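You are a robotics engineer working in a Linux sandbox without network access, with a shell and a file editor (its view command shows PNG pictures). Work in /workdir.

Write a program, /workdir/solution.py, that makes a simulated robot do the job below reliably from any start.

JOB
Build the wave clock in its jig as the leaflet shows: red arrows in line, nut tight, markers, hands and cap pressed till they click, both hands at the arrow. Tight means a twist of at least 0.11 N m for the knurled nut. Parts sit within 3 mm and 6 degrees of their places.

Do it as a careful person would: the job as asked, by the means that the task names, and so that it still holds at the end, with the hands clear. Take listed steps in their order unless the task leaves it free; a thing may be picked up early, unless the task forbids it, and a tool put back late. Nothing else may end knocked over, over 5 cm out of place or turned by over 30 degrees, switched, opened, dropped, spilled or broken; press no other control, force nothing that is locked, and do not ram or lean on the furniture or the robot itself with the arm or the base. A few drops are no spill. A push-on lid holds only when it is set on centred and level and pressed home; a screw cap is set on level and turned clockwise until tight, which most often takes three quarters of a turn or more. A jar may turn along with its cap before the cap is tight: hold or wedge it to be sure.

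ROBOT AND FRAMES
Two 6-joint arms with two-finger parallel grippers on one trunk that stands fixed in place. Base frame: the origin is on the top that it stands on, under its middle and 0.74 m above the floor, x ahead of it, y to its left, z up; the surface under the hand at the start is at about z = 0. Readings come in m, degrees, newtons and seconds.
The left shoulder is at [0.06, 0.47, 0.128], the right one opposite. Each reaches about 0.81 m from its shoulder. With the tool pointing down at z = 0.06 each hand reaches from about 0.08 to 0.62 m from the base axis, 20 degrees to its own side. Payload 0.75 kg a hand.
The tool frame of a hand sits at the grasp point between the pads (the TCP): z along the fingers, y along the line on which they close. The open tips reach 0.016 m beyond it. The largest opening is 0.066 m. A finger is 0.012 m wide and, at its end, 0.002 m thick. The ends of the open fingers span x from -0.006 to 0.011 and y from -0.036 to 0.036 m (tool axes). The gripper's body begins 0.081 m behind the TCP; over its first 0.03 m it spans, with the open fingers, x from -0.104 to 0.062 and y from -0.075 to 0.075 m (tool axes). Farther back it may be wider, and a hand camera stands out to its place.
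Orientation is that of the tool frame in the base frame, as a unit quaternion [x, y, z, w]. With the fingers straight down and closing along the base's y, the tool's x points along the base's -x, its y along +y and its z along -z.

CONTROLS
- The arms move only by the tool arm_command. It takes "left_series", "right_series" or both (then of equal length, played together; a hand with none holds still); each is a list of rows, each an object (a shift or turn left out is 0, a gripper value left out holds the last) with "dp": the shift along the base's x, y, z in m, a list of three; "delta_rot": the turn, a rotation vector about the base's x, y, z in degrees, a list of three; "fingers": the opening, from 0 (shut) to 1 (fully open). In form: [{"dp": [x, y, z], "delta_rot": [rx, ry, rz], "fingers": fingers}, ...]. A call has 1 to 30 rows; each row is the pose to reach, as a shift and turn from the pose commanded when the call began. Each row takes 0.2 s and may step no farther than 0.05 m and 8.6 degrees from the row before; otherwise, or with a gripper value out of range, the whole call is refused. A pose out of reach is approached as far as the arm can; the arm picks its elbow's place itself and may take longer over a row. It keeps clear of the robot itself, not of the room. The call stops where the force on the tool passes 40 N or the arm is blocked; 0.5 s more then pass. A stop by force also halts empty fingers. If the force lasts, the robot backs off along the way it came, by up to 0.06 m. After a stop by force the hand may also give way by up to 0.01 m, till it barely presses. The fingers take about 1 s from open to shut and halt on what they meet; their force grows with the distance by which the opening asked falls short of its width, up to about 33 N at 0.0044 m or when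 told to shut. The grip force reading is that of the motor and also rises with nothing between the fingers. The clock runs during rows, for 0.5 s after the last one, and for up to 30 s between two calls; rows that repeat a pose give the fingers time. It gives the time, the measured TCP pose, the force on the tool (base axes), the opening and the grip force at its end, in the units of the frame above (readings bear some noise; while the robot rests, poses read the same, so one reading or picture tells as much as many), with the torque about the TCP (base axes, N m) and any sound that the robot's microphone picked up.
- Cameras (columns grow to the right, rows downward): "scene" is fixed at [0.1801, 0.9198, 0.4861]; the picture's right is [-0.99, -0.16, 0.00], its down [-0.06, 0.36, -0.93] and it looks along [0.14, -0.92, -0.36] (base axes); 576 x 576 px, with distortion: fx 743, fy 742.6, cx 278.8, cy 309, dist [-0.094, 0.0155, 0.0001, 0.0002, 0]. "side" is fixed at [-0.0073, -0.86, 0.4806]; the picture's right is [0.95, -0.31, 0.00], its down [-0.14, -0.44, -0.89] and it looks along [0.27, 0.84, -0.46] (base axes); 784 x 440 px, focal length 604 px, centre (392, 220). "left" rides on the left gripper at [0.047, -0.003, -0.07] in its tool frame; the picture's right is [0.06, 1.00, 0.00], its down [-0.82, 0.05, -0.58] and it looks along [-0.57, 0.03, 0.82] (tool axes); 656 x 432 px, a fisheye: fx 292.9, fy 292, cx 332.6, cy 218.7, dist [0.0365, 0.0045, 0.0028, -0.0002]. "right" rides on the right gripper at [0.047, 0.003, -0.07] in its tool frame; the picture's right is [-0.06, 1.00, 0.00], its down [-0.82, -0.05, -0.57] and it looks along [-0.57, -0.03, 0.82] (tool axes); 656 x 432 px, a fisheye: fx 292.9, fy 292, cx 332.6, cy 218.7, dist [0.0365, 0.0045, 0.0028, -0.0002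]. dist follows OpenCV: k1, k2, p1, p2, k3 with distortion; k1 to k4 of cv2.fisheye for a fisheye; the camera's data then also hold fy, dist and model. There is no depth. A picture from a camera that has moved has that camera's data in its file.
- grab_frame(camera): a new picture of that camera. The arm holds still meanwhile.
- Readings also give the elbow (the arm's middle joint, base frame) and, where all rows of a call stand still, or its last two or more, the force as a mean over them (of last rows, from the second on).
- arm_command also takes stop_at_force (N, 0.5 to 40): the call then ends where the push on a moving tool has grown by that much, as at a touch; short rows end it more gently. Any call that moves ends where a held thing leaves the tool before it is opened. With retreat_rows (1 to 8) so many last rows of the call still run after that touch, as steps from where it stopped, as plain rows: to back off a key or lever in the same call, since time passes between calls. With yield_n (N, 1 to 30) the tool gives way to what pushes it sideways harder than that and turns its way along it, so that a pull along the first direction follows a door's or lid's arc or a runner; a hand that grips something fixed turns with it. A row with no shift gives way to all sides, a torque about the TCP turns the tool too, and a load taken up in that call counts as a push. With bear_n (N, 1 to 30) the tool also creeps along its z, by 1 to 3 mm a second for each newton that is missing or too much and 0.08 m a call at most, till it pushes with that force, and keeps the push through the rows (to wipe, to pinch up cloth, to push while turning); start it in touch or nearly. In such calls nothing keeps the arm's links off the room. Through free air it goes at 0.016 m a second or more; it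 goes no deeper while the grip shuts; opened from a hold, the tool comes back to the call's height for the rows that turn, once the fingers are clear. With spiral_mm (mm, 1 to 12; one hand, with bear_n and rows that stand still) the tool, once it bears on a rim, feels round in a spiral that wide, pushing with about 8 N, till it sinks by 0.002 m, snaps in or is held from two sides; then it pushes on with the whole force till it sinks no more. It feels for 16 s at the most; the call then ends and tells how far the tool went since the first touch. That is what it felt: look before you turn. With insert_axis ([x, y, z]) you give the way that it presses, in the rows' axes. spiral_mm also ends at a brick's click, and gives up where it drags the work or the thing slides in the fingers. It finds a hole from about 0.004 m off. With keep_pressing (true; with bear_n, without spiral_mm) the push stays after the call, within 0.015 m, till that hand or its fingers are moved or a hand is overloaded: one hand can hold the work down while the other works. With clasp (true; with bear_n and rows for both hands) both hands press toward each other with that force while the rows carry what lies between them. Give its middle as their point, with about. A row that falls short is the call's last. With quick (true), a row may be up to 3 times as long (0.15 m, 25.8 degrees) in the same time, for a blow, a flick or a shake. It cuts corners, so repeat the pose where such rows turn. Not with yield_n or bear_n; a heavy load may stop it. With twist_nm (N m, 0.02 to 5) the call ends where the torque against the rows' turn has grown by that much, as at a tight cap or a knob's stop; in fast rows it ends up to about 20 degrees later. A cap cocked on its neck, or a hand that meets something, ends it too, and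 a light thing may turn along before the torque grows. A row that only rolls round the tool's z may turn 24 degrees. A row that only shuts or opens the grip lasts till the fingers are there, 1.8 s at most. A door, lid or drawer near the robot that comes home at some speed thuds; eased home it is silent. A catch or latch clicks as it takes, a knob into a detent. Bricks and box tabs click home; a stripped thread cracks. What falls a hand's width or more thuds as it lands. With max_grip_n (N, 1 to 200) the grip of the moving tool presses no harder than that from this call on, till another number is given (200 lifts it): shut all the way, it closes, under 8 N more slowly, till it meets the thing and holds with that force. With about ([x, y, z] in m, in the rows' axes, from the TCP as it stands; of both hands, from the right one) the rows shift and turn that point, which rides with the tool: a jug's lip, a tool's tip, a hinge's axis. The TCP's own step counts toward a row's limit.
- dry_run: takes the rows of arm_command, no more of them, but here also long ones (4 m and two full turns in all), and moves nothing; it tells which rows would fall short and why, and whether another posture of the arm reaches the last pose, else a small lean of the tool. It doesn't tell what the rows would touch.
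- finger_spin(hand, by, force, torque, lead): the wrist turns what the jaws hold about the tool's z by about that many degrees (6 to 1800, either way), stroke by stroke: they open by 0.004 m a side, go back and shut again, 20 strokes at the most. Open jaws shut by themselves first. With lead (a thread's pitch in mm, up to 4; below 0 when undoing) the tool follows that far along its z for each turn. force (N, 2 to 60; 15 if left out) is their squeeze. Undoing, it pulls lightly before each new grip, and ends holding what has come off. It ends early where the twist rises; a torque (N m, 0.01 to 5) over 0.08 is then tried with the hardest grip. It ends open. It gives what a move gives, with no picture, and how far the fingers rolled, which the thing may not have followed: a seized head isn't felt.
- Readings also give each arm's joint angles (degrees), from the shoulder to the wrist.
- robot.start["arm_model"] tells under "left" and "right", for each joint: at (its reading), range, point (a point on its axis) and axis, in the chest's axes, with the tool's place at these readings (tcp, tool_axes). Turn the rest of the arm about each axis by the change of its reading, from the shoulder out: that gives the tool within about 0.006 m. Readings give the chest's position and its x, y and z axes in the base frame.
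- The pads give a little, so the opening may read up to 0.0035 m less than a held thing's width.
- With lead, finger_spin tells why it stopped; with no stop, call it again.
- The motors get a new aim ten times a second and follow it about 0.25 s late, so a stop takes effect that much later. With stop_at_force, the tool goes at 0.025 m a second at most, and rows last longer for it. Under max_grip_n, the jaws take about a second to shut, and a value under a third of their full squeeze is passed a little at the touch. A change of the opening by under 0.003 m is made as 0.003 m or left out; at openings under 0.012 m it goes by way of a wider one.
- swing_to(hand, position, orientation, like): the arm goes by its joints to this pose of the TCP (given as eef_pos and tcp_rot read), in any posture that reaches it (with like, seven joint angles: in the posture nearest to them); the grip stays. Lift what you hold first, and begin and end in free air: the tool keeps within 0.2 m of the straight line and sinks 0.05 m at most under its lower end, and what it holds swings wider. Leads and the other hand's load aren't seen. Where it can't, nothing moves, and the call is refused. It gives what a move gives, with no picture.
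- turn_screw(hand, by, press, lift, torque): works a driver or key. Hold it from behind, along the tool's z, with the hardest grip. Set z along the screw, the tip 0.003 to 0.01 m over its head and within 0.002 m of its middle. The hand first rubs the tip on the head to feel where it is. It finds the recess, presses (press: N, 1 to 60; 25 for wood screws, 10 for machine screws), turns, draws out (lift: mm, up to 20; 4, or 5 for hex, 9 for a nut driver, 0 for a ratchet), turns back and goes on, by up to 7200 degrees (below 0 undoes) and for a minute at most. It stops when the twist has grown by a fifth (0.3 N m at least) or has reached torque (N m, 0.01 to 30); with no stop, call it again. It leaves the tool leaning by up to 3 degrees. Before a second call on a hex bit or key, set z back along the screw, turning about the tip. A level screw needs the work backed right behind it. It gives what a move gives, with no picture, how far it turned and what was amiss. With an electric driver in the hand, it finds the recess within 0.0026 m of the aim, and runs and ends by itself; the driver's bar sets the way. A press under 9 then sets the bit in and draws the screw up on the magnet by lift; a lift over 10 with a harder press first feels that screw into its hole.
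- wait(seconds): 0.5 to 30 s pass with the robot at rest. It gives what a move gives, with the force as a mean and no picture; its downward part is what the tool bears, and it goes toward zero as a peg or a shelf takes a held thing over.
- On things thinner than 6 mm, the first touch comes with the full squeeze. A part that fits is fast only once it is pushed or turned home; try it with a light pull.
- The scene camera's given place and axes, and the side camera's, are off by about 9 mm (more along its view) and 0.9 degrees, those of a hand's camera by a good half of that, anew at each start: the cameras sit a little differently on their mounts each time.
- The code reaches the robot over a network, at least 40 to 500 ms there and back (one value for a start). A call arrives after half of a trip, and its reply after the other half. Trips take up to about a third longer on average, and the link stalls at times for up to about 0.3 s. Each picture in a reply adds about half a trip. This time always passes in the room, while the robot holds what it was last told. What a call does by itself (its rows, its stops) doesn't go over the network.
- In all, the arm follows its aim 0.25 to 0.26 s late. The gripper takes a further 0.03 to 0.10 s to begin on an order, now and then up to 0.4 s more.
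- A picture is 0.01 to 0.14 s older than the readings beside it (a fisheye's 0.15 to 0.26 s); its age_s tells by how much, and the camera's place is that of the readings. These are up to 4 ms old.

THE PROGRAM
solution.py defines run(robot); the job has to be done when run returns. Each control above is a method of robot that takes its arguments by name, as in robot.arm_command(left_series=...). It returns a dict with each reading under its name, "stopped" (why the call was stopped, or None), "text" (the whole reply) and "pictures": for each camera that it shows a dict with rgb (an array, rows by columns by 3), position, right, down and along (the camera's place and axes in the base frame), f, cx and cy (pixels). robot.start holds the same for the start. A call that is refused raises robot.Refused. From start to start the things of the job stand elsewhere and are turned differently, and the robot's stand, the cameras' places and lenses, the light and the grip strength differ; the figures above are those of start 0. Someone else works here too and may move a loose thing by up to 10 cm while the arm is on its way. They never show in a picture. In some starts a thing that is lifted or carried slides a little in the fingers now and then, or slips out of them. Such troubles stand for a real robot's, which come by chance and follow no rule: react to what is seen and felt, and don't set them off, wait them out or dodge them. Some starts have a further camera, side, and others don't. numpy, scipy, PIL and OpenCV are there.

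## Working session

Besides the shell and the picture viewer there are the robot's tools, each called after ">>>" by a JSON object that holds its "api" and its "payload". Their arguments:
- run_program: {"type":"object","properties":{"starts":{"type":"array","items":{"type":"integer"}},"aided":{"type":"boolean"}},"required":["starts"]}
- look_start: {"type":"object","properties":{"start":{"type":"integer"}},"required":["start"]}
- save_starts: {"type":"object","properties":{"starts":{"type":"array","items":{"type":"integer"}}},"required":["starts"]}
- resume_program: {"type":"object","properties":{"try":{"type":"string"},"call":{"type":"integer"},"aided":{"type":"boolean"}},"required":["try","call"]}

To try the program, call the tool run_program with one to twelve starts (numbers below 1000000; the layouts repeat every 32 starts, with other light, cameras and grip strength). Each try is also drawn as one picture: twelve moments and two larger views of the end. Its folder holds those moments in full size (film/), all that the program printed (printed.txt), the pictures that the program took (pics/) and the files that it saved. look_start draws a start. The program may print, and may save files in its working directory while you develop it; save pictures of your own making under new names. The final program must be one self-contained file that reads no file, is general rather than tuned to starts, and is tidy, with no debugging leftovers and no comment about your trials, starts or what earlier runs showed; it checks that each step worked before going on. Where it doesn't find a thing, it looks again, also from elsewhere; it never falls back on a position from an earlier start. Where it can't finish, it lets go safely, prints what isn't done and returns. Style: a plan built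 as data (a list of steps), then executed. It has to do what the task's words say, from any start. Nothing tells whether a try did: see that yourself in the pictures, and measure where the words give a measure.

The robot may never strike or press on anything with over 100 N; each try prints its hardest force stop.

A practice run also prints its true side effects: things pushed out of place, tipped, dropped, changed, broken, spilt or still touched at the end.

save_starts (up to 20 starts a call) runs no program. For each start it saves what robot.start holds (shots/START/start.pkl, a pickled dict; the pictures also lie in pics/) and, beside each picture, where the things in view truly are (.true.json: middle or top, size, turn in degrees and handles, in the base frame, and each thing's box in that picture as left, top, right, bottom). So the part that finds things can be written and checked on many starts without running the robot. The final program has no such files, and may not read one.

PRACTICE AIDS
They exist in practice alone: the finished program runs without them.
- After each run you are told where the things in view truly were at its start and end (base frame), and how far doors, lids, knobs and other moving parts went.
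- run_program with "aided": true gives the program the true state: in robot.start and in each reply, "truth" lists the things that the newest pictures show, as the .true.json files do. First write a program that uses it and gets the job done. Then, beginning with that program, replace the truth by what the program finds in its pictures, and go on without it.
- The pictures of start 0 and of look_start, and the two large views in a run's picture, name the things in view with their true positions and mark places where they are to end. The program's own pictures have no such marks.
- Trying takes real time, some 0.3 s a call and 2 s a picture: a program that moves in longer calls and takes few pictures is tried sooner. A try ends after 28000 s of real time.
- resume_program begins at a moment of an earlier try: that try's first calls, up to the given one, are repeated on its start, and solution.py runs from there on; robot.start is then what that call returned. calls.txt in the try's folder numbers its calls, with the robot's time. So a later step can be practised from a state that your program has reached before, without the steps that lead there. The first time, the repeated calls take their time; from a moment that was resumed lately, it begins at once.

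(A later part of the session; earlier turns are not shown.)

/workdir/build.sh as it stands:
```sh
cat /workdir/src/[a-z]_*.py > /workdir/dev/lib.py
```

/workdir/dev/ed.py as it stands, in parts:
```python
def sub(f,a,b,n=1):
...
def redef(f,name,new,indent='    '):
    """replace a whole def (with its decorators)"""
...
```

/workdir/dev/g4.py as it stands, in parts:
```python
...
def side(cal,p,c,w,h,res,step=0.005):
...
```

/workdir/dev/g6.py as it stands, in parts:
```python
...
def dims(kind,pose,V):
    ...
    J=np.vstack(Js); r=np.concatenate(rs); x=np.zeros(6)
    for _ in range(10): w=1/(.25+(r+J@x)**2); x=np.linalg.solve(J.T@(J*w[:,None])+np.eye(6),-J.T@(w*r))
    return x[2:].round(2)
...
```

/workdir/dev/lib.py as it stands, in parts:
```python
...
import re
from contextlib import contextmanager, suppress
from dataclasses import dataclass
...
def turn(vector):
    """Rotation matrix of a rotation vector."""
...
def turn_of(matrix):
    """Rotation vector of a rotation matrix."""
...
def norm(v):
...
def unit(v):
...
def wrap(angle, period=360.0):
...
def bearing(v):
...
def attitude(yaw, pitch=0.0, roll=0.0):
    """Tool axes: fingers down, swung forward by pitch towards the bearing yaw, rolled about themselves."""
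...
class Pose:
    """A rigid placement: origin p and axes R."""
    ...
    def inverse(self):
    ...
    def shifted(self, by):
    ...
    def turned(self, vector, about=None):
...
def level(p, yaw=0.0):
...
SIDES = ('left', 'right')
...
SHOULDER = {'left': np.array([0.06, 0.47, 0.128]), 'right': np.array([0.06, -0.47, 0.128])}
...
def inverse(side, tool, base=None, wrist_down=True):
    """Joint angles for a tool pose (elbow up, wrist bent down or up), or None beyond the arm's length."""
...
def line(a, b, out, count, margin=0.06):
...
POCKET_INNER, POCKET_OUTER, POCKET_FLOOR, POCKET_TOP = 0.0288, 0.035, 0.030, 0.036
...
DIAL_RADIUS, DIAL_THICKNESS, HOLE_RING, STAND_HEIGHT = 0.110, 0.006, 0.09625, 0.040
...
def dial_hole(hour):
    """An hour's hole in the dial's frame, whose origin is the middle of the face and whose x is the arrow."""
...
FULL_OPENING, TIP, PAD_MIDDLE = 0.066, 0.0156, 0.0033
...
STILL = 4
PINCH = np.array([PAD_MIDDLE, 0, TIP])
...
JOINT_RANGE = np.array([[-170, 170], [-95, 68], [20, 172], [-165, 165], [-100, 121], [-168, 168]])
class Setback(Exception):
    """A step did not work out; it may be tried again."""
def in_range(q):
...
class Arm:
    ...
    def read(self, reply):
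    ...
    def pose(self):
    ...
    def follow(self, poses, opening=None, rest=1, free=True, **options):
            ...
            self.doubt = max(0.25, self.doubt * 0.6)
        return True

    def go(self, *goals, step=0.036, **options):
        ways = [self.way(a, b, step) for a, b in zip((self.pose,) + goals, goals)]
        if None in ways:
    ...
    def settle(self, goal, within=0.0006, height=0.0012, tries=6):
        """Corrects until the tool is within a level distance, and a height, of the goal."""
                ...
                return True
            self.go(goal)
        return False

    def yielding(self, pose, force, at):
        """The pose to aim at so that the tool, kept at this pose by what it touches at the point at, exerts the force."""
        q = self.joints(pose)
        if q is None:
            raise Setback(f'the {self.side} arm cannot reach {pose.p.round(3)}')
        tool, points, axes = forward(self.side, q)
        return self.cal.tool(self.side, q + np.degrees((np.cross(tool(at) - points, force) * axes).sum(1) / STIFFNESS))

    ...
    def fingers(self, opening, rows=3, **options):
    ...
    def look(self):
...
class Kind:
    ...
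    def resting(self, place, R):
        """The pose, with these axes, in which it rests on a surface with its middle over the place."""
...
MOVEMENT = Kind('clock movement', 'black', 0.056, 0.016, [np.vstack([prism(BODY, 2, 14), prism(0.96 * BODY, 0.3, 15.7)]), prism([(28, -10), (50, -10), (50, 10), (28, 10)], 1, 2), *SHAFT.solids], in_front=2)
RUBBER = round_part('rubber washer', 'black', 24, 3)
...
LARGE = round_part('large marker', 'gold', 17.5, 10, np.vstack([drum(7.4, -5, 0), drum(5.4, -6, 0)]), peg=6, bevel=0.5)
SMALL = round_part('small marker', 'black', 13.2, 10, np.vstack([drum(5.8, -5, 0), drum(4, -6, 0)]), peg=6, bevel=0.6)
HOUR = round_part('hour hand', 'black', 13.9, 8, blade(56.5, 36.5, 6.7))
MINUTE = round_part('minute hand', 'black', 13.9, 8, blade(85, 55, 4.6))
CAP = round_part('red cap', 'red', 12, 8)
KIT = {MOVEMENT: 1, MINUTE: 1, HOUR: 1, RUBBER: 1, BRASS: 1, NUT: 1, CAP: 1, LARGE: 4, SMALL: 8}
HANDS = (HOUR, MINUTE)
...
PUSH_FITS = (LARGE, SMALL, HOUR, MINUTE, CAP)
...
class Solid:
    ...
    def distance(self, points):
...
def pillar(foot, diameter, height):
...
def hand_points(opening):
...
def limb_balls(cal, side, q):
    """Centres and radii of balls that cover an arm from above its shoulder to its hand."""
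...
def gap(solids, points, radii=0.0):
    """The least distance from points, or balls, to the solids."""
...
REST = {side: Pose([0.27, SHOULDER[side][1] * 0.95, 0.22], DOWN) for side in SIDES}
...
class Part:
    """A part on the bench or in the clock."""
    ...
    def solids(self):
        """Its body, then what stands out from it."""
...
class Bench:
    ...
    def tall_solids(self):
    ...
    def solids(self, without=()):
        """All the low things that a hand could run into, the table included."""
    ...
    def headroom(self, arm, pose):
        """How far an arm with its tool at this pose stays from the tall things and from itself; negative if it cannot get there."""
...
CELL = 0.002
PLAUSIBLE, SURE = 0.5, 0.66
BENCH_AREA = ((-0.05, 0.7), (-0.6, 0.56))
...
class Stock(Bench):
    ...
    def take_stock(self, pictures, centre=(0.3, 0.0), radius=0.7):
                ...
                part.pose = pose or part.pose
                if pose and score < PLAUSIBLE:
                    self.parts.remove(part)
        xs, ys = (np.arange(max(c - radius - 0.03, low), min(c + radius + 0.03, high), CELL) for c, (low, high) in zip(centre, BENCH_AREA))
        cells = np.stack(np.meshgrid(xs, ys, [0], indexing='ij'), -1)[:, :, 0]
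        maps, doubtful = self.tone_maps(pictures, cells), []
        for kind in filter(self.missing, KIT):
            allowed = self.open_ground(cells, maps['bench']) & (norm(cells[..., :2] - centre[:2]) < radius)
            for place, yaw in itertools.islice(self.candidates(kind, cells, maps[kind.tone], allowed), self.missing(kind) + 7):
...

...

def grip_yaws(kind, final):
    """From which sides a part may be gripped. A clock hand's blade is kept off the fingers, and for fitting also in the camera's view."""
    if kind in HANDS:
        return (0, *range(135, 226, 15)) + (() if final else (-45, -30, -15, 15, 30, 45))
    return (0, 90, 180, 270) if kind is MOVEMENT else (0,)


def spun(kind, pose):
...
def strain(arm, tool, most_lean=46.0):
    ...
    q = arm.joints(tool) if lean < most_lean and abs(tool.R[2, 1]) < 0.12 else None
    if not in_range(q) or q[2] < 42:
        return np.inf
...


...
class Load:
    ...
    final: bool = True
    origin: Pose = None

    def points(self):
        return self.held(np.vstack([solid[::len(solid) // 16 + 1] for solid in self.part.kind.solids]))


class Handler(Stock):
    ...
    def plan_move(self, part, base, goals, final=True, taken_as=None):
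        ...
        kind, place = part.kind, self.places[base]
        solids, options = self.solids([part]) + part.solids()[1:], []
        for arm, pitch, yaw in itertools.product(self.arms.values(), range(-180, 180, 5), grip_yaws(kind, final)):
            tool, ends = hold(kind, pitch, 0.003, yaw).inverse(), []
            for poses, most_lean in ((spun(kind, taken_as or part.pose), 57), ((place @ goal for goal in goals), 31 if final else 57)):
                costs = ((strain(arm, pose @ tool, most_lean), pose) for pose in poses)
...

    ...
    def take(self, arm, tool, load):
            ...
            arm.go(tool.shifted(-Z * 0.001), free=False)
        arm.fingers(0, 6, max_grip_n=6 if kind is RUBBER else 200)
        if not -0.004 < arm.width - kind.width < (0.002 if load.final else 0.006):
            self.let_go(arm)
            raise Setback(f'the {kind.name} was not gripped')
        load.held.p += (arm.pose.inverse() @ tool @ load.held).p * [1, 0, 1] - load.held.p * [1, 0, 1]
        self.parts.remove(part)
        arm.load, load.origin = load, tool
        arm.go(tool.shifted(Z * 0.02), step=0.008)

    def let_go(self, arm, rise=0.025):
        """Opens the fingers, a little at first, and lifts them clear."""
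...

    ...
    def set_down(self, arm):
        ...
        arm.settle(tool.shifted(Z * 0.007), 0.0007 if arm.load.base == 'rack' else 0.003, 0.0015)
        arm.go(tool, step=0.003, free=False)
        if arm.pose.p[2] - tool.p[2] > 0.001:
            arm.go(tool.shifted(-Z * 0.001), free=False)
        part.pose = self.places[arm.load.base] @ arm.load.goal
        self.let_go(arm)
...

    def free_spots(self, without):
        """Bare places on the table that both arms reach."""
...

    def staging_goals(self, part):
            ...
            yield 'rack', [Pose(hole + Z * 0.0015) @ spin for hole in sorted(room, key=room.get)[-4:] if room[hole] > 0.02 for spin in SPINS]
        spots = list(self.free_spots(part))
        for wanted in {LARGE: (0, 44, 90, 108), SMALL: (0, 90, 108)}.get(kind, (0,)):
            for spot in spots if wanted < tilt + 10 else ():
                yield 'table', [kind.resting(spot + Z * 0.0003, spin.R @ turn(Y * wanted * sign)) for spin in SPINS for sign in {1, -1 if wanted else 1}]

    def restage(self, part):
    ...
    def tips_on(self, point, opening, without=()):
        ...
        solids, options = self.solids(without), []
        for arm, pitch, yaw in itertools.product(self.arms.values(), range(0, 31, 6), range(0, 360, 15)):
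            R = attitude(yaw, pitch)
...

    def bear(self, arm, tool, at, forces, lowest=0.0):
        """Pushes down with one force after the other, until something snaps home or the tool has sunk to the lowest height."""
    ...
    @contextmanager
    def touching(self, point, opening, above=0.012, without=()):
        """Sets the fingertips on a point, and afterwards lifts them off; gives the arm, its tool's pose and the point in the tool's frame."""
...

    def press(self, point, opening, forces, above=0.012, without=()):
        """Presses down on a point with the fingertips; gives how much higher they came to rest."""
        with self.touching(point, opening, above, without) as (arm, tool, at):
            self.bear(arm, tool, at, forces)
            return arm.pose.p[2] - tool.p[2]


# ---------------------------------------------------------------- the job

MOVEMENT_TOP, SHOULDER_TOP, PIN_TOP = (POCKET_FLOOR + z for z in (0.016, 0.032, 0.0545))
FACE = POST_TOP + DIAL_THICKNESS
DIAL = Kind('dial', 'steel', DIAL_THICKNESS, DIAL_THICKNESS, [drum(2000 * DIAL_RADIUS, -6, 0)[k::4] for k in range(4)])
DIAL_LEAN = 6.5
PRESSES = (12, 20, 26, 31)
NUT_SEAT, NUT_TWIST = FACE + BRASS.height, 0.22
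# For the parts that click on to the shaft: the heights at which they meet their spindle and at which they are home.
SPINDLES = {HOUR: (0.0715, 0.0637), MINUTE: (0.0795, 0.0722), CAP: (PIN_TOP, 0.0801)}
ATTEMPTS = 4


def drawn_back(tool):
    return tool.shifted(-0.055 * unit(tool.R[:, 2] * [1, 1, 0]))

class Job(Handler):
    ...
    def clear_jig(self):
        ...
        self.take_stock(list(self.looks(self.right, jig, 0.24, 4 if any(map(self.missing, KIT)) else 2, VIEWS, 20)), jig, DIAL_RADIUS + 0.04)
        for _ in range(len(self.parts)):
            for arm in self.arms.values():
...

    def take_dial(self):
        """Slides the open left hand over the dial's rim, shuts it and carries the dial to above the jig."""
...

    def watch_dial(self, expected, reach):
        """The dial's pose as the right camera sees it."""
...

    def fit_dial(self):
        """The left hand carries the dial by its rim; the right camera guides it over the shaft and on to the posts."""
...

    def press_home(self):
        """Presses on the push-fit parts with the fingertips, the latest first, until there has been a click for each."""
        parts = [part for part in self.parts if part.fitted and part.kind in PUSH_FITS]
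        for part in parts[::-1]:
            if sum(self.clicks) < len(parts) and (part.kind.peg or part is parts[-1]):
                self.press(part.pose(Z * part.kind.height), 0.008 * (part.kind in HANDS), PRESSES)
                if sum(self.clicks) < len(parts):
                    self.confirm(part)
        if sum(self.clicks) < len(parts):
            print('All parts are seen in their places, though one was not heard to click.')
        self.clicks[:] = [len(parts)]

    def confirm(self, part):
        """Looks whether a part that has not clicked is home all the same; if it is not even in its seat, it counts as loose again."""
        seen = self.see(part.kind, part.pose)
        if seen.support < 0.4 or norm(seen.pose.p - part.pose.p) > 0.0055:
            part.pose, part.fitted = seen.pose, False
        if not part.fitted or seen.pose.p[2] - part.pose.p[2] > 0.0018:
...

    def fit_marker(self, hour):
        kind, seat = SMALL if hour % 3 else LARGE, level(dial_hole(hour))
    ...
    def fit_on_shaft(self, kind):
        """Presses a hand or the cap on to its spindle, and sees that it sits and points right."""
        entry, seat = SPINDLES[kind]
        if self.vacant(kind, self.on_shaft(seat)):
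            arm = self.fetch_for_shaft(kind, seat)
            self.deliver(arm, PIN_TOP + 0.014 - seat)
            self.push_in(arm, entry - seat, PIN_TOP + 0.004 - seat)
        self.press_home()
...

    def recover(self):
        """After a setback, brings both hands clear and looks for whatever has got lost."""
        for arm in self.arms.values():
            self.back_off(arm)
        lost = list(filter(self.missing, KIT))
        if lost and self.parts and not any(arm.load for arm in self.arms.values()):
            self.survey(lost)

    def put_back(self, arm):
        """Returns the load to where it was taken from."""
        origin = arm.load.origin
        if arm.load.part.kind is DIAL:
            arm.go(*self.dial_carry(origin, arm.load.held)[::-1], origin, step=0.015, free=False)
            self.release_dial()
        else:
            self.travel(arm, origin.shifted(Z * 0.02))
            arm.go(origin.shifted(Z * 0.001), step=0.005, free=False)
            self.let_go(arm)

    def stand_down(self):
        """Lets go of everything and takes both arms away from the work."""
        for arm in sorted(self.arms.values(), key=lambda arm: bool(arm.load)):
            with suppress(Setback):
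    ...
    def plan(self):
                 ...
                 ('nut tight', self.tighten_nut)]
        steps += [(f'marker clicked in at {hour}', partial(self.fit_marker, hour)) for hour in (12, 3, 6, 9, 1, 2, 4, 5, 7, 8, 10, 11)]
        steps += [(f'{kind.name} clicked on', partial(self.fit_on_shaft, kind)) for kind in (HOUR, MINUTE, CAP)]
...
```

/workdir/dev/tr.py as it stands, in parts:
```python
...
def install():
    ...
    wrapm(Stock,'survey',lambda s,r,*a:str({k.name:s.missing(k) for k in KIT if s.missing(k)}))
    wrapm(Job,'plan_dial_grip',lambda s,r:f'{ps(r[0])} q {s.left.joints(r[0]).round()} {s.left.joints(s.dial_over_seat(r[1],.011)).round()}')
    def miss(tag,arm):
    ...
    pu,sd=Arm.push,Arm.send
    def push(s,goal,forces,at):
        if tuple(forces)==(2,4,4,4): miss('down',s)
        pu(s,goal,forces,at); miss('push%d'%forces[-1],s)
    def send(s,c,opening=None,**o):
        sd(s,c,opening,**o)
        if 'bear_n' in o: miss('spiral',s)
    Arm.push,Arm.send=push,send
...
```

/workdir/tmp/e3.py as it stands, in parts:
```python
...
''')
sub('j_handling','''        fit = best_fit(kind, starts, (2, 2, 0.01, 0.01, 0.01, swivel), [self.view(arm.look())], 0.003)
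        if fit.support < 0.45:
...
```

```bash
cd /workdir; rm -rf tmp/src_ctx8; cp -r src tmp/src_ctx8; cat > tmp/e1.py <<'E'
import sys; sys.path.insert(0,'/workdir/dev')
from ed import *
# stock
sub('i_stock','PLAUSIBLE, SURE = 0.5, 0.66','GONE, PLAUSIBLE, SURE = 0.33, 0.5, 0.66')
sub('i_stock','if pose and score < PLAUSIBLE:','if pose and score < GONE:')
# arm
sub('e_arm','''                return True
            self.go(goal)
        return False
''','''                return
            self.go(goal)

    def lower(self, goal, most):
        """Goes slowly down to the goal, and makes up for stopping short by aiming up to most below it."""
        self.go(goal, step=0.003, free=False)
        short = self.pose.p[2] - goal.p[2]
        if short > 0.001:
            self.go(goal.shifted(-Z * min(short, most)), step=0.003, free=False)
''')
sub('j_handling','''        arm.go(tool, step=0.003, free=False)
        if arm.pose.p[2] - tool.p[2] > 0.001:
            arm.go(tool.shifted(-Z * 0.001), free=False)
''','''        arm.lower(tool, 0.002)
''')
sub('k_job','''        arm.go(tool, step=0.003, free=False)
        self.check_grip(arm)''','''        arm.lower(tool, 0.004)
        self.check_grip(arm)''')
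# grips
redef('j_handling','grip_yaws','''
def grip_yaws(kind, final):
    """From which sides a part may be gripped. A clock hand's blade is kept off the fingers, and for fitting also square to them."""
    if kind in HANDS:
        return (0, 165, 180, 195) if final else (*range(-45, 46, 15), *range(135, 226, 15))
    return (0, 90, 180, 270) if kind is MOVEMENT else (0,)
''','')
sub('j_handling','if not in_range(q) or q[2] < 42:','if not in_range(q) or q[2] < 42 or max(abs(q[3]), abs(q[5])) > 150:')
sub('j_handling','''        solids, options = self.solids([part]) + part.solids()[1:], []
''','''        solids, options = self.solids([part]) + part.solids()[1:], []
        fitting_lean = 11 if kind in HANDS else 31
''')
sub('j_handling','31 if final else 57','fitting_lean if final else 57')
sub('j_handling','''        arm.fingers(0, 6, max_grip_n=6 if kind is RUBBER else 200)
        if not -0.004 < arm.width - kind.width < (0.002 if load.final else 0.006):
            self.let_go(arm)
            raise Setback(f'the {kind.name} was not gripped')
        load.held.p += (arm.pose.inverse() @ tool @ load.held).p * [1, 0, 1] - load.held.p * [1, 0, 1]
        self.parts.remove(part)
''','''        self.parts.remove(part)
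        if not self.grip(arm, kind, 0.0 if load.final else 0.006):
            self.let_go(arm)
            raise Setback(f'the {kind.name} was not gripped')
        load.held.p += (arm.pose.inverse() @ tool @ load.held).p * [1, 0, 1] - load.held.p * [1, 0, 1]
''')
sub('j_handling','''    def let_go(self, arm, rise=0.025):''','''    def grip(self, arm, kind, askew):
        """Shuts the fingers, anew if they stay wider than the part by more than askew; tells whether they hold it."""
        for _ in range(3):
            arm.fingers(0, 6, max_grip_n=6 if kind is RUBBER else 200)
            if arm.width < kind.width + askew:
                return arm.width > kind.width - 0.005
            arm.fingers(min(FULL_OPENING, arm.width + 0.005), 4)
        return False

    def let_go(self, arm, rise=0.025):''')
sub('j_handling','''    origin: Pose = None
''','''    origin: Pose = None
    setbacks: int = 0
''')
# staging: keep the whole part clear
redef('j_handling','free_spots','''
    def occupied(self, without):
        """What a part that is laid on the table has to keep clear of."""
        return self.solids([without])[1:] + self.tall_solids() + [pillar(self.places['jig'].p, 2 * DIAL_RADIUS + 0.02, 0.06), pillar([0, 0, 0], 0.17, 1)]

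    def free_spots(self, without):
        """Bare places on the table that both arms reach."""
        spots = np.array([[x, y, 0] for x in np.arange(0.04, 0.46, 0.015) for y in np.arange(-0.24, 0.25, 0.015)])
        room = np.min([solid.distance(spots + Z * 0.004) for solid in self.occupied(without)], axis=0)
        merit = 4 * np.minimum(room, 0.045) - np.maximum(0.55, np.max([norm((spots - SHOULDER[side])[:, :2]) for side in SIDES], axis=0))
        for _ in range(3):
            spot = spots[merit.argmax()]
            merit[norm(spots - spot) < 0.04] = -9
            yield spot
''')
sub('j_handling','''        spots = list(self.free_spots(part))
''','''        spots, occupied, corners = list(self.free_spots(part)), self.occupied(part), np.vstack(kind.solids)
''')
sub('j_handling','''                yield 'table', [kind.resting(spot + Z * 0.0003, spin.R @ turn(Y * wanted * sign)) for spin in SPINS for sign in {1, -1 if wanted else 1}]
''','''                goals = [kind.resting(spot + Z * 0.0003, spin.R @ turn(Y * wanted * sign)) for spin in SPINS for sign in {1, -1 if wanted else 1}]
                yield 'table', [goal for goal in goals if gap(occupied, goal(corners)) > 0.008]
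''')
# press: no context manager
redef('j_handling','touching','')
redef('j_handling','press','''
    def press(self, point, opening, forces, above=0.012, without=()):
        """Presses down on a point with the fingertips and lifts them off again; gives how much higher they came to rest."""
        arm, tool = self.tips_on(point, opening, without)
        over, at = tool.shifted(Z * above), tool.inverse()(point)
        if norm(arm.pose.p - over.p) < 0.03 and norm(turn_of(arm.pose.R @ over.R.T)) < 10:
            arm.go(over, step=0.015)
        else:
            self.travel(arm, over)
        arm.fingers(opening, 4, max_grip_n=200)
        arm.settle(over, 0.001, 0.003)
        arm.go(tool.shifted(Z * 0.001), step=0.006, free=False)
        self.bear(arm, tool, at, forces, tool.p[2] - 0.004)
        height, here = arm.pose.p[2] - tool.p[2], Pose([*arm.pose.p[:2], tool.p[2]], tool.R)
        arm.push(here, (4, 0), at)
        arm.go(here.shifted(Z * above), step=0.01, free=False)
        return height
''')
sub('j_handling','forces, lowest=0.0):','forces, lowest):')
sub('a_geometry','from contextlib import contextmanager, suppress','from contextlib import suppress')
# job
sub('k_job','''# For the parts that click on to the shaft: the heights at which they meet their spindle and at which they are home.
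SPINDLES = {HOUR: (0.0715, 0.0637), MINUTE: (0.0795, 0.0722), CAP: (PIN_TOP, 0.0801)}
ATTEMPTS = 4
''','''# For the parts that click on to the shaft: the heights at which they may first catch, meet their own spindle and are home.
SPINDLES = {HOUR: (0.0795, 0.0715, 0.0637), MINUTE: (PIN_TOP, 0.0795, 0.0722), CAP: (PIN_TOP, PIN_TOP, 0.0801)}
MARKER_ORDER = (12, 3, 6, 9, 1, 2, 4, 5, 7, 8, 10, 11)
ATTEMPTS = 6
''')
sub('k_job','for _ in range(len(self.parts)):','for _ in range(10):')
redef('k_job','push_in','''
    def push_in(self, arm, clear, rim, entry):
        """Lowers the load, feels for the way in and presses it home.

        Heights above its goal: at clear it is free, at rim it may first catch, and below entry it is in its seat.
        """
        load, tool, clicks = arm.load, self.aim(arm), sum(self.clicks)
        kind, at = load.part.kind, load.held.p

        def clicked():
            return sum(self.clicks) > clicks

        def miss():
            return (arm.pose @ load.held).p - (self.places[load.base] @ load.goal).p

        def centred(within=0.002):
            return norm(miss()[:2]) < within

        for _ in range(4):
            arm.settle(tool.shifted(Z * clear), 0.0004, 0.0012, 8)
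            arm.go(tool.shifted(Z * (rim - 0.002)), step=0.0015 if kind.peg else 0.003, free=False)
            if miss()[2] < rim - 0.0015 or centred(0.0013):
                break
        if kind.peg:
            arm.push(tool.shifted(Z * (entry - 0.003)), (2, 4, 4, 4), at)
        for number in range(1 if kind.peg else 3):
            if clicked() or (miss()[2] < entry - 0.0015 and (kind.peg or number)) or (number and not centred()):
                break
            arm.send([arm.command] * 5, bear_n=10, spiral_mm=3 if kind.peg else 2, insert_axis=[0, 0, -1])
        if not clicked():
            forces = PRESSES if miss()[2] < entry and centred() else PRESSES[:1]
            self.bear(arm, Pose([*arm.pose.p[:2], tool.p[2]], tool.R), at, forces, tool.p[2] - 0.0015)
            arm.push(Pose(arm.pose.p, tool.R), (8, 5, 3, 3), at)
        self.check_grip(arm)
        if not clicked():
            self.measure_load(arm, arm.look())
            if miss()[2] > entry - 0.001 or not centred():
                raise Setback(f'the {kind.name} does not find its way in')
        self.let_go(arm)
        self.record(load.part, self.places[load.base] @ load.goal)
''')
redef('k_job','press_home','''
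    def press_home(self):
        """Presses on the push-fit parts with the fingertips, the latest first, until there has been a click for each.

        A part that neither clicks nor is felt at its proper height counts as loose again.
        """
        parts = [part for part in self.parts if part.fitted and part.kind in PUSH_FITS]
        for part in parts[::-1]:
            if sum(self.clicks) < len(parts) and (part.kind.peg or part is parts[-1]):
                height = self.press(part.pose(Z * part.kind.height), 0.008 * (part.kind in HANDS), PRESSES)
                if sum(self.clicks) < len(parts) and abs(height) > 0.0015:
                    part.pose, part.fitted = part.pose.shifted(Z * max(height, 0)), False
                    raise Setback(f'the {part.kind.name} has not clicked home')
        if sum(self.clicks) < len(parts):
            print('All parts are felt to be home, though one was not heard to click.')
        self.clicks[:] = [len(parts)]
''')
redef('k_job','confirm','')
redef('k_job','fit_marker','''
    def fit_markers(self, hours):
        """Sees to it that there is a marker clicked in at each of these hours."""
        for hour in hours:
            kind, seat = SMALL if hour % 3 else LARGE, level(dial_hole(hour))
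            if self.vacant(kind, self.places['dial'] @ seat):
                arm = self.fetch(kind, 'dial', seat)
                self.deliver(arm, 0.02)
                self.push_in(arm, kind.peg + 0.0025, kind.peg, kind.peg)
        self.press_home()
''')
sub('k_job','''        entry, seat = SPINDLES[kind]
''','''        rim, entry, seat = SPINDLES[kind]
        self.fit_markers(MARKER_ORDER)
''')
sub('k_job','self.push_in(arm, entry - seat, PIN_TOP + 0.004 - seat)','self.push_in(arm, PIN_TOP + 0.004 - seat, rim - seat, entry - seat)')
sub('k_job','''partial(self.fit_marker, hour)) for hour in (12, 3, 6, 9, 1, 2, 4, 5, 7, 8, 10, 11)]''','''partial(self.fit_markers, MARKER_ORDER[:k + 1])) for k, hour in enumerate(MARKER_ORDER)]''')
redef('k_job','recover','''
    def recover(self):
        """After a setback, brings both hands clear, gives up a grip that keeps failing and looks for whatever has got lost."""
        for arm in self.arms.values():
            with suppress(Setback):
                self.back_off(arm)
            if arm.load and arm.load.part.kind is not DIAL:
                arm.load.setbacks += 1
                if arm.load.setbacks > 1:
                    self.put_back(arm)
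        lost = list(filter(self.missing, KIT))
        if lost and self.parts and not any(arm.load for arm in self.arms.values()):
            self.survey(lost)
''')
redef('k_job','put_back','''
    def put_back(self, arm):
        """Returns the load to where it was taken from."""
        part, origin = arm.load.part, arm.load.origin
        if part.kind is DIAL:
            arm.go(*self.dial_carry(origin, arm.load.held)[::-1], origin, step=0.015, free=False)
            self.release_dial(part.pose)
        else:
            self.travel(arm, origin.shifted(Z * 0.02))
            arm.settle(origin.shifted(Z * 0.008), 0.0007, 0.0015)
            arm.lower(origin, 0.002)
            self.let_go(arm)
            self.parts.append(part)
''')
E
python tmp/e1.py && sh build.sh
```

```text
(no output)
```

```bash
cd /workdir; cat > tmp/e2.py <<'E'
import sys; sys.path.insert(0,'/workdir/dev')
from ed import *
sub('j_handling','''        for arm, pitch, yaw in itertools.product(self.arms.values(), range(0, 31, 6), range(0, 360, 15)):''','''        for arm, pitch, yaw in itertools.product((arm for arm in self.arms.values() if not arm.load), range(0, 31, 6), range(0, 360, 15)):''')
sub('k_job','''DIAL_LEAN = 6.5
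''','''DIAL_LEAN = 6.5
# The dial's rim is gripped at one of so many places, a notch apart.
NOTCHES, NOTCH = 72, 5.0
''')
sub('k_job','-0.055 * unit','-0.048 * unit')
redef('k_job','plan_dial_grip','''
    def room_along(self, poses, low):
        """How much room the open left hand has on its way through these poses; nearness to a joint's end counts as lack of room too."""
        arm = self.left
        if not all(map(arm.reaches, poses)):
            return -1.0
        q = np.array([arm.joints(pose) for pose in poses])
        if np.abs(np.diff(q, axis=0)).max() > 55:
            return -1.0
        room = min((q[:, 2].min() - 30) / 1000, (163 - q[:, 2].max()) / 700, (np.abs(q[:, 4]).min() - 10) / 700,
                   (JOINT_RANGE[:, 1] - q).min() / 400, (q - JOINT_RANGE[:, 0]).min() / 400)
        for pose, joints in zip(poses, q):
            if room > 0:
                room = min(room, self.headroom(arm, pose) - 0.008, gap(low, pose(hand_points(FULL_OPENING))), gap(low, *limb_balls(self.cal, 'left', joints)))
        return room

    def rim_grips(self):
        """For each way of pinching the dial's rim, and notch by notch round it: the left tool's pose, the dial's pose in it, and the room here and at the jig."""
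        dial, low = self.places['dial'], self.solids(['dial'])[1:]
        for skew, roll in itertools.product((0, 15, -15, 30, -30, 45, -45), (90, -90)):
            first = Pose(dial.p + 0.092 * X + Z * 0.0205, attitude(180 + skew, 80, roll))
            tools = [first.turned(Z * NOTCH * k, dial.p) for k in range(NOTCHES)]
            helds = [tool.inverse() @ dial.shifted(Z * 0.0235).turned(unit(np.cross(Z, tool.R[:, 2])) * 10, tool.p) for tool in tools]
            ends = [self.dial_over_seat(held, 0.011) for held in helds]
            here = [self.room_along([tool, drawn_back(tool)], [solid for solid in low if solid is not self.stand]) for tool in tools]
            there = [self.room_along([end, drawn_back(end)], low) for end in ends]
            yield tools, helds, np.minimum(here, 0.016) - abs(skew) / 15000, np.minimum(there, 0.016) - abs(skew) / 15000

    def best_carry(self, grips, notches):
        """The room, the tool's pose and the dial's pose in it for the best way to the jig once the dial has been turned by so many notches."""
        low, rim, best = self.solids(['dial'])[1:], np.vstack(DIAL.solids), (0.0, None, None)
        options = [(min(here[k], there[(k - notches) % NOTCHES]), tools[k], helds[(k - notches) % NOTCHES]) for tools, helds, here, there in grips for k in range(NOTCHES)]
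        for room, tool, held in sorted(options, key=lambda option: -option[0]):
            if room <= best[0]:
                break
            poses = self.dial_carry(tool, held)
            room = min(room, self.room_along(poses, low), *(gap(self.tall_solids(), (pose @ held)(rim)) for pose in poses))
            if room > best[0]:
                best = room, tool, held
        return best

    def plan_dial_move(self):
        """The left tool's pose at the dial's rim, the dial's pose in it, and by how much to turn the dial where it lies; 0 if it can go to the jig as it is."""
        grips, best, wanted = list(self.rim_grips()), (-1.0, None), 0
        for notches in sorted(range(-NOTCHES // 2, NOTCHES // 2), key=abs):
            toll = 0.003 * bool(notches) + 0.0002 * abs(notches)
            if 0.012 - toll > best[0]:
                room, tool, held = self.best_carry(grips, notches)
                if tool and min(room, 0.012) - toll > best[0]:
                    best, wanted = (min(room, 0.012) - toll, (tool, held, 0)), notches
        if wanted:
            best = (0.0, None)
            for (tools, helds, here, _), k, count in itertools.product(grips, range(NOTCHES), range(1, abs(wanted) + 1)):
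                room = here.take(k + np.sign(wanted) * np.arange(count + 1), mode='wrap').min()
                if room > 0 and min(room, 0.012) * count ** 0.5 > best[0]:
                    best = min(room, 0.012) * count ** 0.5, (tools[k], helds[k], np.sign(wanted) * count * NOTCH)
        if not best[1]:
            raise Setback('the left hand finds no way to take the dial to the jig')
        return best[1]
''')
redef('k_job','take_dial','''
    def pinch_dial(self, tool, held):
        """Slides the open left hand over the dial's rim and shuts it, which lifts that side."""
        arm, dial = self.left, self.places['dial']
        self.travel(arm, drawn_back(tool).shifted(Z * 0.03), opening=FULL_OPENING, rest=STILL)
        seen = fit_shape(dial_shape, dial, (2, 2, 0.3, 0.1, 0.1, 1.5), [self.view(arm.look())])
        if seen.support < 0.25 or norm(seen.pose.p - dial.p) > 0.006:
            raise Setback('the dial is no longer where it was seen')
        arm.settle(drawn_back(tool), 0.001, 0.0015)
        arm.go(tool, step=0.01, free=False)
        arm.fingers(0, 8, max_grip_n=200)
        if not 0.003 < arm.width < 0.009:
            self.release_dial(dial)
            raise Setback('the dial was not gripped')
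        arm.load, arm.doubt = Load(Part(DIAL, self.places.pop('dial')), held, 'jig', Pose(), origin=tool), 1.0

    def take_dial(self):
        """Takes the dial to above the jig. Where the wrist cannot turn it far enough on the way, it is first turned on its stand."""
        arm = self.left
        for _ in range(6):
            if not self.refit('dial', self.close_views(self.places['dial'].p, 0.2, arm)):
                self.find_again('dial')
            dial, (tool, held, angle) = self.places['dial'], self.plan_dial_move()
            self.pinch_dial(tool, held)
            if not angle:
                return arm.go(*self.dial_carry(tool, held), step=0.02)
            arc = [tool.turned(Z * angle * part, dial.p) for part in (0, 0.5, 1)]
            arm.go(*(pose.shifted(Z * 0.02) for pose in arc), step=0.01)
            arm.settle(arc[-1].shifted(Z * 0.02), 0.0015, 0.003)
            arm.go(arc[-1], step=0.005, free=False)
            self.release_dial(dial.turned(Z * angle))
        raise Setback('the dial could not be turned on its stand')
''')
redef('k_job','release_dial','''
    def release_dial(self, pose):
        """Lowers the dial's near rim on the opening finger, so that it comes to lie at the pose, and draws the hand back."""
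        arm = self.left
        for opening in (0.012, 0.024, 0.038, 0.052, FULL_OPENING):
            arm.fingers(opening, 2)
        arm.load, self.places['dial'] = None, pose
        arm.go(drawn_back(arm.pose), step=0.01, free=False)
''')
redef('k_job','watch_dial','''
    def sight_dial(self, starts, pictures, reach):
        """The dial's pose, level or not, as the pictures show it near the first of these poses that fits."""
        shape, views = partial(dial_shape, centre=False), list(map(self.view, pictures))
        for start in starts:
            fit = fit_shape(shape, fit_shape(shape, start, (6, 6, 6, 3, 3, 4), views, reach).pose, (2, 2, 2, 1, 1, 3), views, 0.004)
            if fit.support > 0.5:
                return fit.pose
        raise Setback('the dial is not where it should be')
''')
redef('k_job','fit_dial','''
    def lay_dial(self):
        """The left hand holds the dial by its rim; the right camera guides it over the shaft and on to the posts."""
        left, right, load = self.left, self.right, self.left.load
        left.settle(self.dial_over_seat(load.held, 0.06), 0.003, 0.003)
        self.check_grip(left)
        in_the_way = [pillar(centre - Z * 0.08, 0.12, 0.16) for centre in (*limb_balls(self.cal, 'left', left.q)[0], left.pose(-Z * 0.06))]
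        viewpoints = self.viewpoints(right, self.on_shaft(PIN_TOP).p, 0.21, [(pitch, roll, 0) for pitch in (0, 12, -12, 24) for roll in (0, 60, -60)])
        viewpoint = next((pose for pose in viewpoints if gap(in_the_way, pose(hand_points(FULL_OPENING))) > 0.01 and pose.p[2] > 0.16), None)
        if viewpoint is None:
            raise Setback('the right camera cannot watch the dial')
        right.go(right.pose.shifted(Z * max(0, viewpoint.p[2] - right.pose.p[2])), viewpoint, rest=STILL)
        for height, within in ((0.06, 0.01), (0.042, 0.001), (0.0165, 0.0005)):
            for _ in range(6):
                left.go(self.dial_over_seat(load.held, height), step=0.007, rest=STILL, free=height > 0.02)
                swivels = [(left.pose @ load.held).turned(Z * angle, left.pose(PINCH)) for angle in (0, 7, -7, 14, -14, 21, -21, 28, -28)]
                seen = self.sight_dial(swivels, [right.look()], 0.012 if height > 0.05 else 0.004)
                load.held = left.pose.inverse() @ seen
                if norm((seen(-Z * 0.003) - self.on_shaft(0).p)[:2]) < within:
                    break
        left.go(self.dial_over_seat(load.held, 0.0095), step=0.003, rest=STILL, free=False)
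        self.release_dial(self.on_shaft(FACE))
        self.travel(left, REST['left'], alone=False)

    def dial_is_home(self):
        """Looks whether the dial lies flat on the posts, over the shaft, with its arrow in line."""
        seat = self.on_shaft(FACE)
        if self.left.load or norm(self.places['dial'].p - seat.p) > 0.05:
            return False
        seen = self.sight_dial([seat.turned(Z * yaw) for yaw in (0, 6, -6, 12, -12)], self.close_views(seat.p, 0.2, self.right), 0.008)
        self.places['dial'] = level([*seen.p[:2], FACE], seen.yaw)
        return abs(seen.p[2] - FACE) < 0.002 and seen.tilt < 1.5 and abs(wrap(seen.yaw - seat.yaw)) < 3

    def fit_dial(self):
        if not self.left.load and 'dial' not in self.places:
            raise Setback('the dial has been dropped')
        if not self.dial_is_home():
            if not self.left.load:
                self.take_dial()
            self.lay_dial()
            if not self.dial_is_home():
                raise Setback('the dial does not lie right on its posts')
        self.clock_base = 'dial'
        self.fitted(MOVEMENT).pose = self.on_shaft(POCKET_FLOOR)
''')
E
python tmp/e2.py && sh build.sh; cd dev; cat > p4.py <<'E'
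from p2 import *
import time
for st in map(int,sys.argv[1:]):
    b=bench(st); out=[]; t=time.time(); d0=round(b.places['dial'].yaw)
    for i in range(6):
        try: tool,held,a=b.plan_dial_move()
        except Setback as e: out.append('NONE'); break
        low=[s for s in b.solids(['dial'])[1:] if s is not b.stand]
        if not a:
            end=b.dial_over_seat(held,.011)
            out.append('carry dir %.0f->%.0f room %.1f/%.1f'%(bearing(tool.R[:,2]),bearing(end.R[:,2]),1e3*b.room_along([tool,drawn_back(tool)],low),1e3*b.room_along([end,drawn_back(end)],low))); break
        e=tool.turned(Z*a,b.places['dial'].p)
        out.append('turn %d at dir %.0f room %.1f/%.1f'%(a,bearing(tool.R[:,2]),1e3*b.room_along([tool,drawn_back(tool)],low),1e3*b.room_along([e,drawn_back(e)],low))); b.places['dial']=b.places['dial'].turned(Z*a)
    print(st,b.places['dial'].p[:2].round(2),d0,' | '.join(out),'%.0fs'%(time.time()-t),flush=True)
E
(python p4.py $(seq 0 15) > ../tmp/p4a.txt &  python p4.py $(seq 16 31) > ../tmp/p4b.txt; wait); cat ../tmp/p4a.txt ../tmp/p4b.txt
```

```text
0 [0.26 0.28] -11 carry dir -125->-114 room 33.3/18.1 3s
1 [0.35 0.34] -9 carry dir -85->-76 room 24.9/16.0 3s
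2 [0.29 0.4 ] -27 turn 35 at dir -115 room 12.9/35.5 | carry dir -105->-113 room 26.0/19.8 7s
3 [0.32 0.28] -44 turn 30 at dir -130 room 12.8/37.3 | carry dir -125->-111 room 21.3/20.2 8s
4 [0.29 0.28] -27 carry dir -125->-98 room 26.9/18.5 3s
5 [0.28 0.27] -8 carry dir -120->-112 room 37.3/20.2 3s
6 [0.28 0.33] -25 carry dir -120->-95 room 25.8/18.5 3s
7 [0.26 0.3 ] -5 carry dir -120->-115 room 36.4/16.3 3s
8 [0.25 0.25] -3 carry dir -125->-122 room 37.3/18.5 3s
9 [0.28 0.29] -16 turn 50 at dir -135 room 12.5/21.5 | carry dir -0->-34 room 13.3/18.4 7s
10 [0.3  0.24] -3 turn 25 at dir -135 room 15.1/37.3 | carry dir 10->-12 room 17.6/16.1 7s
11 [0.27 0.35] -11 carry dir -115->-104 room 29.6/11.0 3s
12 [0.3 0.4] -16 turn 25 at dir -110 room 17.2/37.3 | carry dir -105->-114 room 24.0/18.1 7s
13 [0.28 0.32] -2 carry dir -120->-118 room 28.1/11.2 3s
14 [0.35 0.35] -39 carry dir -115->-76 room 22.9/16.0 4s
15 [0.31 0.41] -42 turn 50 at dir -110 room 14.8/19.1 | carry dir -105->-113 room 21.6/19.8 9s
16 [0.32 0.36] -23 turn 50 at dir -115 room 18.6/16.2 | carry dir 20->-7 room 15.1/18.5 7s
17 [0.3  0.32] -44 turn 25 at dir -125 room 14.4/37.3 | carry dir -120->-101 room 21.5/16.0 8s
18 [0.33 0.4 ] -17 turn 35 at dir -110 room 12.7/37.3 | carry dir -105->-123 room 22.5/18.5 7s
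19 [0.26 0.34] -15 carry dir -125->-110 room 20.9/20.2 3s
20 [0.35 0.32] -54 carry dir -120->-66 room 14.5/9.9 4s
21 [0.26 0.25] -4 carry dir -115->-111 room 37.3/20.2 3s
22 [0.25 0.35] 4 carry dir -110->-114 room 37.1/18.1 4s
23 [0.31 0.3 ] -23 carry dir -125->-102 room 17.8/14.3 3s
24 [0.14 0.24] 1 turn -15 at dir -145 room 37.3/21.1 | carry dir -115->-101 room 15.7/20.2 7s
25 [0.23 0.22] -41 carry dir -145->-104 room 21.8/20.2 3s
26 [0.38 0.28] -11 carry dir -90->-79 room 37.3/16.2 4s
27 [0.35 0.31] -47 carry dir -120->-73 room 23.0/16.1 4s
28 [0.15 0.25] -32 carry dir -145->-113 room 37.3/19.8 3s
29 [0.35 0.27] -22 carry dir -95->-73 room 30.7/11.1 4s
30 [0.3  0.23] -3 carry dir -95->-92 room 15.3/11.5 3s
31 [0.29 0.3 ] -41 turn 15 at dir -130 room 14.2/36.6 | carry dir -125->-99 room 21.4/18.5 7s
```

```bash
cd /workdir/dev; python p3.py 2 15; python - <<'E'
from p2 import *
for st in (2,14,15,17,9,16,20,24):
    b=bench(st)
    for i in range(3):
        tool,held,a=b.plan_dial_move()
        if not a: break
        print(st,'turn',a,b.left.joints(drawn_back(tool)).round(),b.left.joints(drawn_back(tool.turned(Z*a,b.places['dial'].p))).round())
        b.places['dial']=b.places['dial'].turned(Z*a)
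    e=b.dial_over_seat(held,.011); print(st,b.places['jig'].p[:2],b.left.joints(drawn_back(tool)).round(),b.left.joints(e).round(),b.left.joints(drawn_back(e)).round())
E
```

```text
2 [0.3 0.1] [0.294 0.398] -27
   dir  -170 -160 -150 -140 -130 -120 -110 -100  -90  -80  -70  -60  -50  -40  -30  -20  -10    0   10   20   30   40
 stand+                       4j  16j  29j  37h  37h  37h  37h  273  153   33                -11h   83  203  28h  32h
 stand-                                           2j  13h  16j  25j  153   33                -11h   83  203  21j  14j
   jig+                  4h  14l  20l  16l   9l   2l   1l  -2l  -2l  -1l   23  11l  20l  20l  10l  -2l      -10h     
   jig-                           11j  16l   9l   2l   1l  -2l  -2l  -1l   23  11l  20l  20l  10l  -2l               
15 [0.3 0.1] [0.306 0.408] -42
   dir  -170 -160 -150 -140 -130 -120 -110 -100  -90  -80  -70  -60  -50  -40  -30  -20  -10    0   10   20   30   40
 stand+                           11j  25j  37h  37h  37h  37h  313  193   73 -11h           -18h   53  173  27h  29h
 stand-                                               11j  16j  23j  193   73 -11h           -18h   53  173  25j  18j
   jig+                  4h  14l  20l  14l   9l  10a   33  -1l   13  -1l   23  11l  20l  20l  10l  -2l      -10h     
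   jig-                           11j  14l   9l  10a   33  -1l   13  -1l   23  11l  20l  20l  10l  -2l               
2 turn 35.0 [-32.  40.  97.  37. 116. 115.] [-56.  26. 129.  44.  99. 108.]
2 [0.3 0.1] [-38.  36. 106.  39. 111. 113.] [ 16.  32. 116.  81.  88. 122.] [  9.  33. 114.  75.  92. 122.]
14 [0.35 0.05] [-26.  38. 101.  42. 112. 116.] [ 42.  21. 144. 144.  72.  98.] [ 35.  19. 152. 138.  77.  96.]
15 turn 50.0 [-35.  40.  97.  38. 115. -65.] [-71.  20. 144.  48.  91. -78.]
15 [0.3 0.1] [-38.  37. 102.  39. 112. 115.] [ 16.  32. 116.  81.  88. 122.] [  9.  33. 114.  75.  92. 122.]
17 turn 25.0 [-17.  42.  93.  43. 115. 119.] [-32.  30. 119.  49. 101. 113.]
17 [0.35 0.05] [-17.  41.  95.  47. 112. 121.] [ 21.  35. 110.  94.  79. 126.] [ 14.  34. 111.  89.  83. 125.]
9 turn 50.0 [ -7.  42.  92.  42. 116. -61.] [-39.  20. 143.  55.  89. -76.]
9 [0.25 0.05] [123.  18. 149. -56.  87.  80.] [ 101.   23.  140. -110.   77.   73.] [ 111.   22.  143. -100.   80.   74.]
16 turn 50.0 [-26.  40.  96.  43. 114. -62.] [-59.  19. 147.  55.  88. -78.]
16 [0.3 0.1] [ 100.   21.  142.  -58.   89. -105.] [  98.   31.  118.  -86.   85. -121.] [ 105.   32.  117.  -80.   89. -121.]
20 [0.35 0.05] [-20.  43.  90.  45. 115. 121.] [ 48.  20. 147. 161.  72.  94.] [ 43.  18. 156. 157.  78.  92.]
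24 turn -15.0 [  7.  30. 119.  42. 103. 111.] [ 17.  36. 105.  39. 111. 114.]
24 [0.25 0.05] [-18.  19. 146.  46.  90. -79.] [ 29.  24. 136. 105.  78. -70.] [ 19.  23. 138.  96.  81. -71.]
```

```bash
cd /workdir/dev; python - <<'E'
s=open('tr.py').read()
s=s.replace("""    wrapm(Job,'plan_dial_grip',lambda s,r:f'{ps(r[0])} q {s.left.joints(r[0]).round()} {s.left.joints(s.dial_over_seat(r[1],.011)).round()}')""","""    wrapm(Job,'plan_dial_move',lambda s,r:f'turn {r[2]} dial {ps(s.places["dial"])} q {s.left.joints(r[0]).round()} {s.left.joints(s.dial_over_seat(r[1],.011)).round()}')""")
s=s.replace("""    def push(s,goal,forces,at):
        if tuple(forces)==(2,4,4,4): miss('down',s)
""","""    def push(s,goal,forces,at):
        if tuple(forces)==(2,4,4,4): miss('down',s)
""").replace("""        sd(s,c,opening,**o)
""","""        if 'bear_n' in o: miss('before',s)
        sd(s,c,opening,**o)
""")
open('tr.py','w').write(s)
E
cat > ../solution.py <<'E'
import sys
sys.path.insert(0, '/workdir/dev')
import tr


def run(robot):
    tr.drive(robot)
E
python -m pyflakes lib.py 2>/dev/null | head
```

```text
(no output)
```

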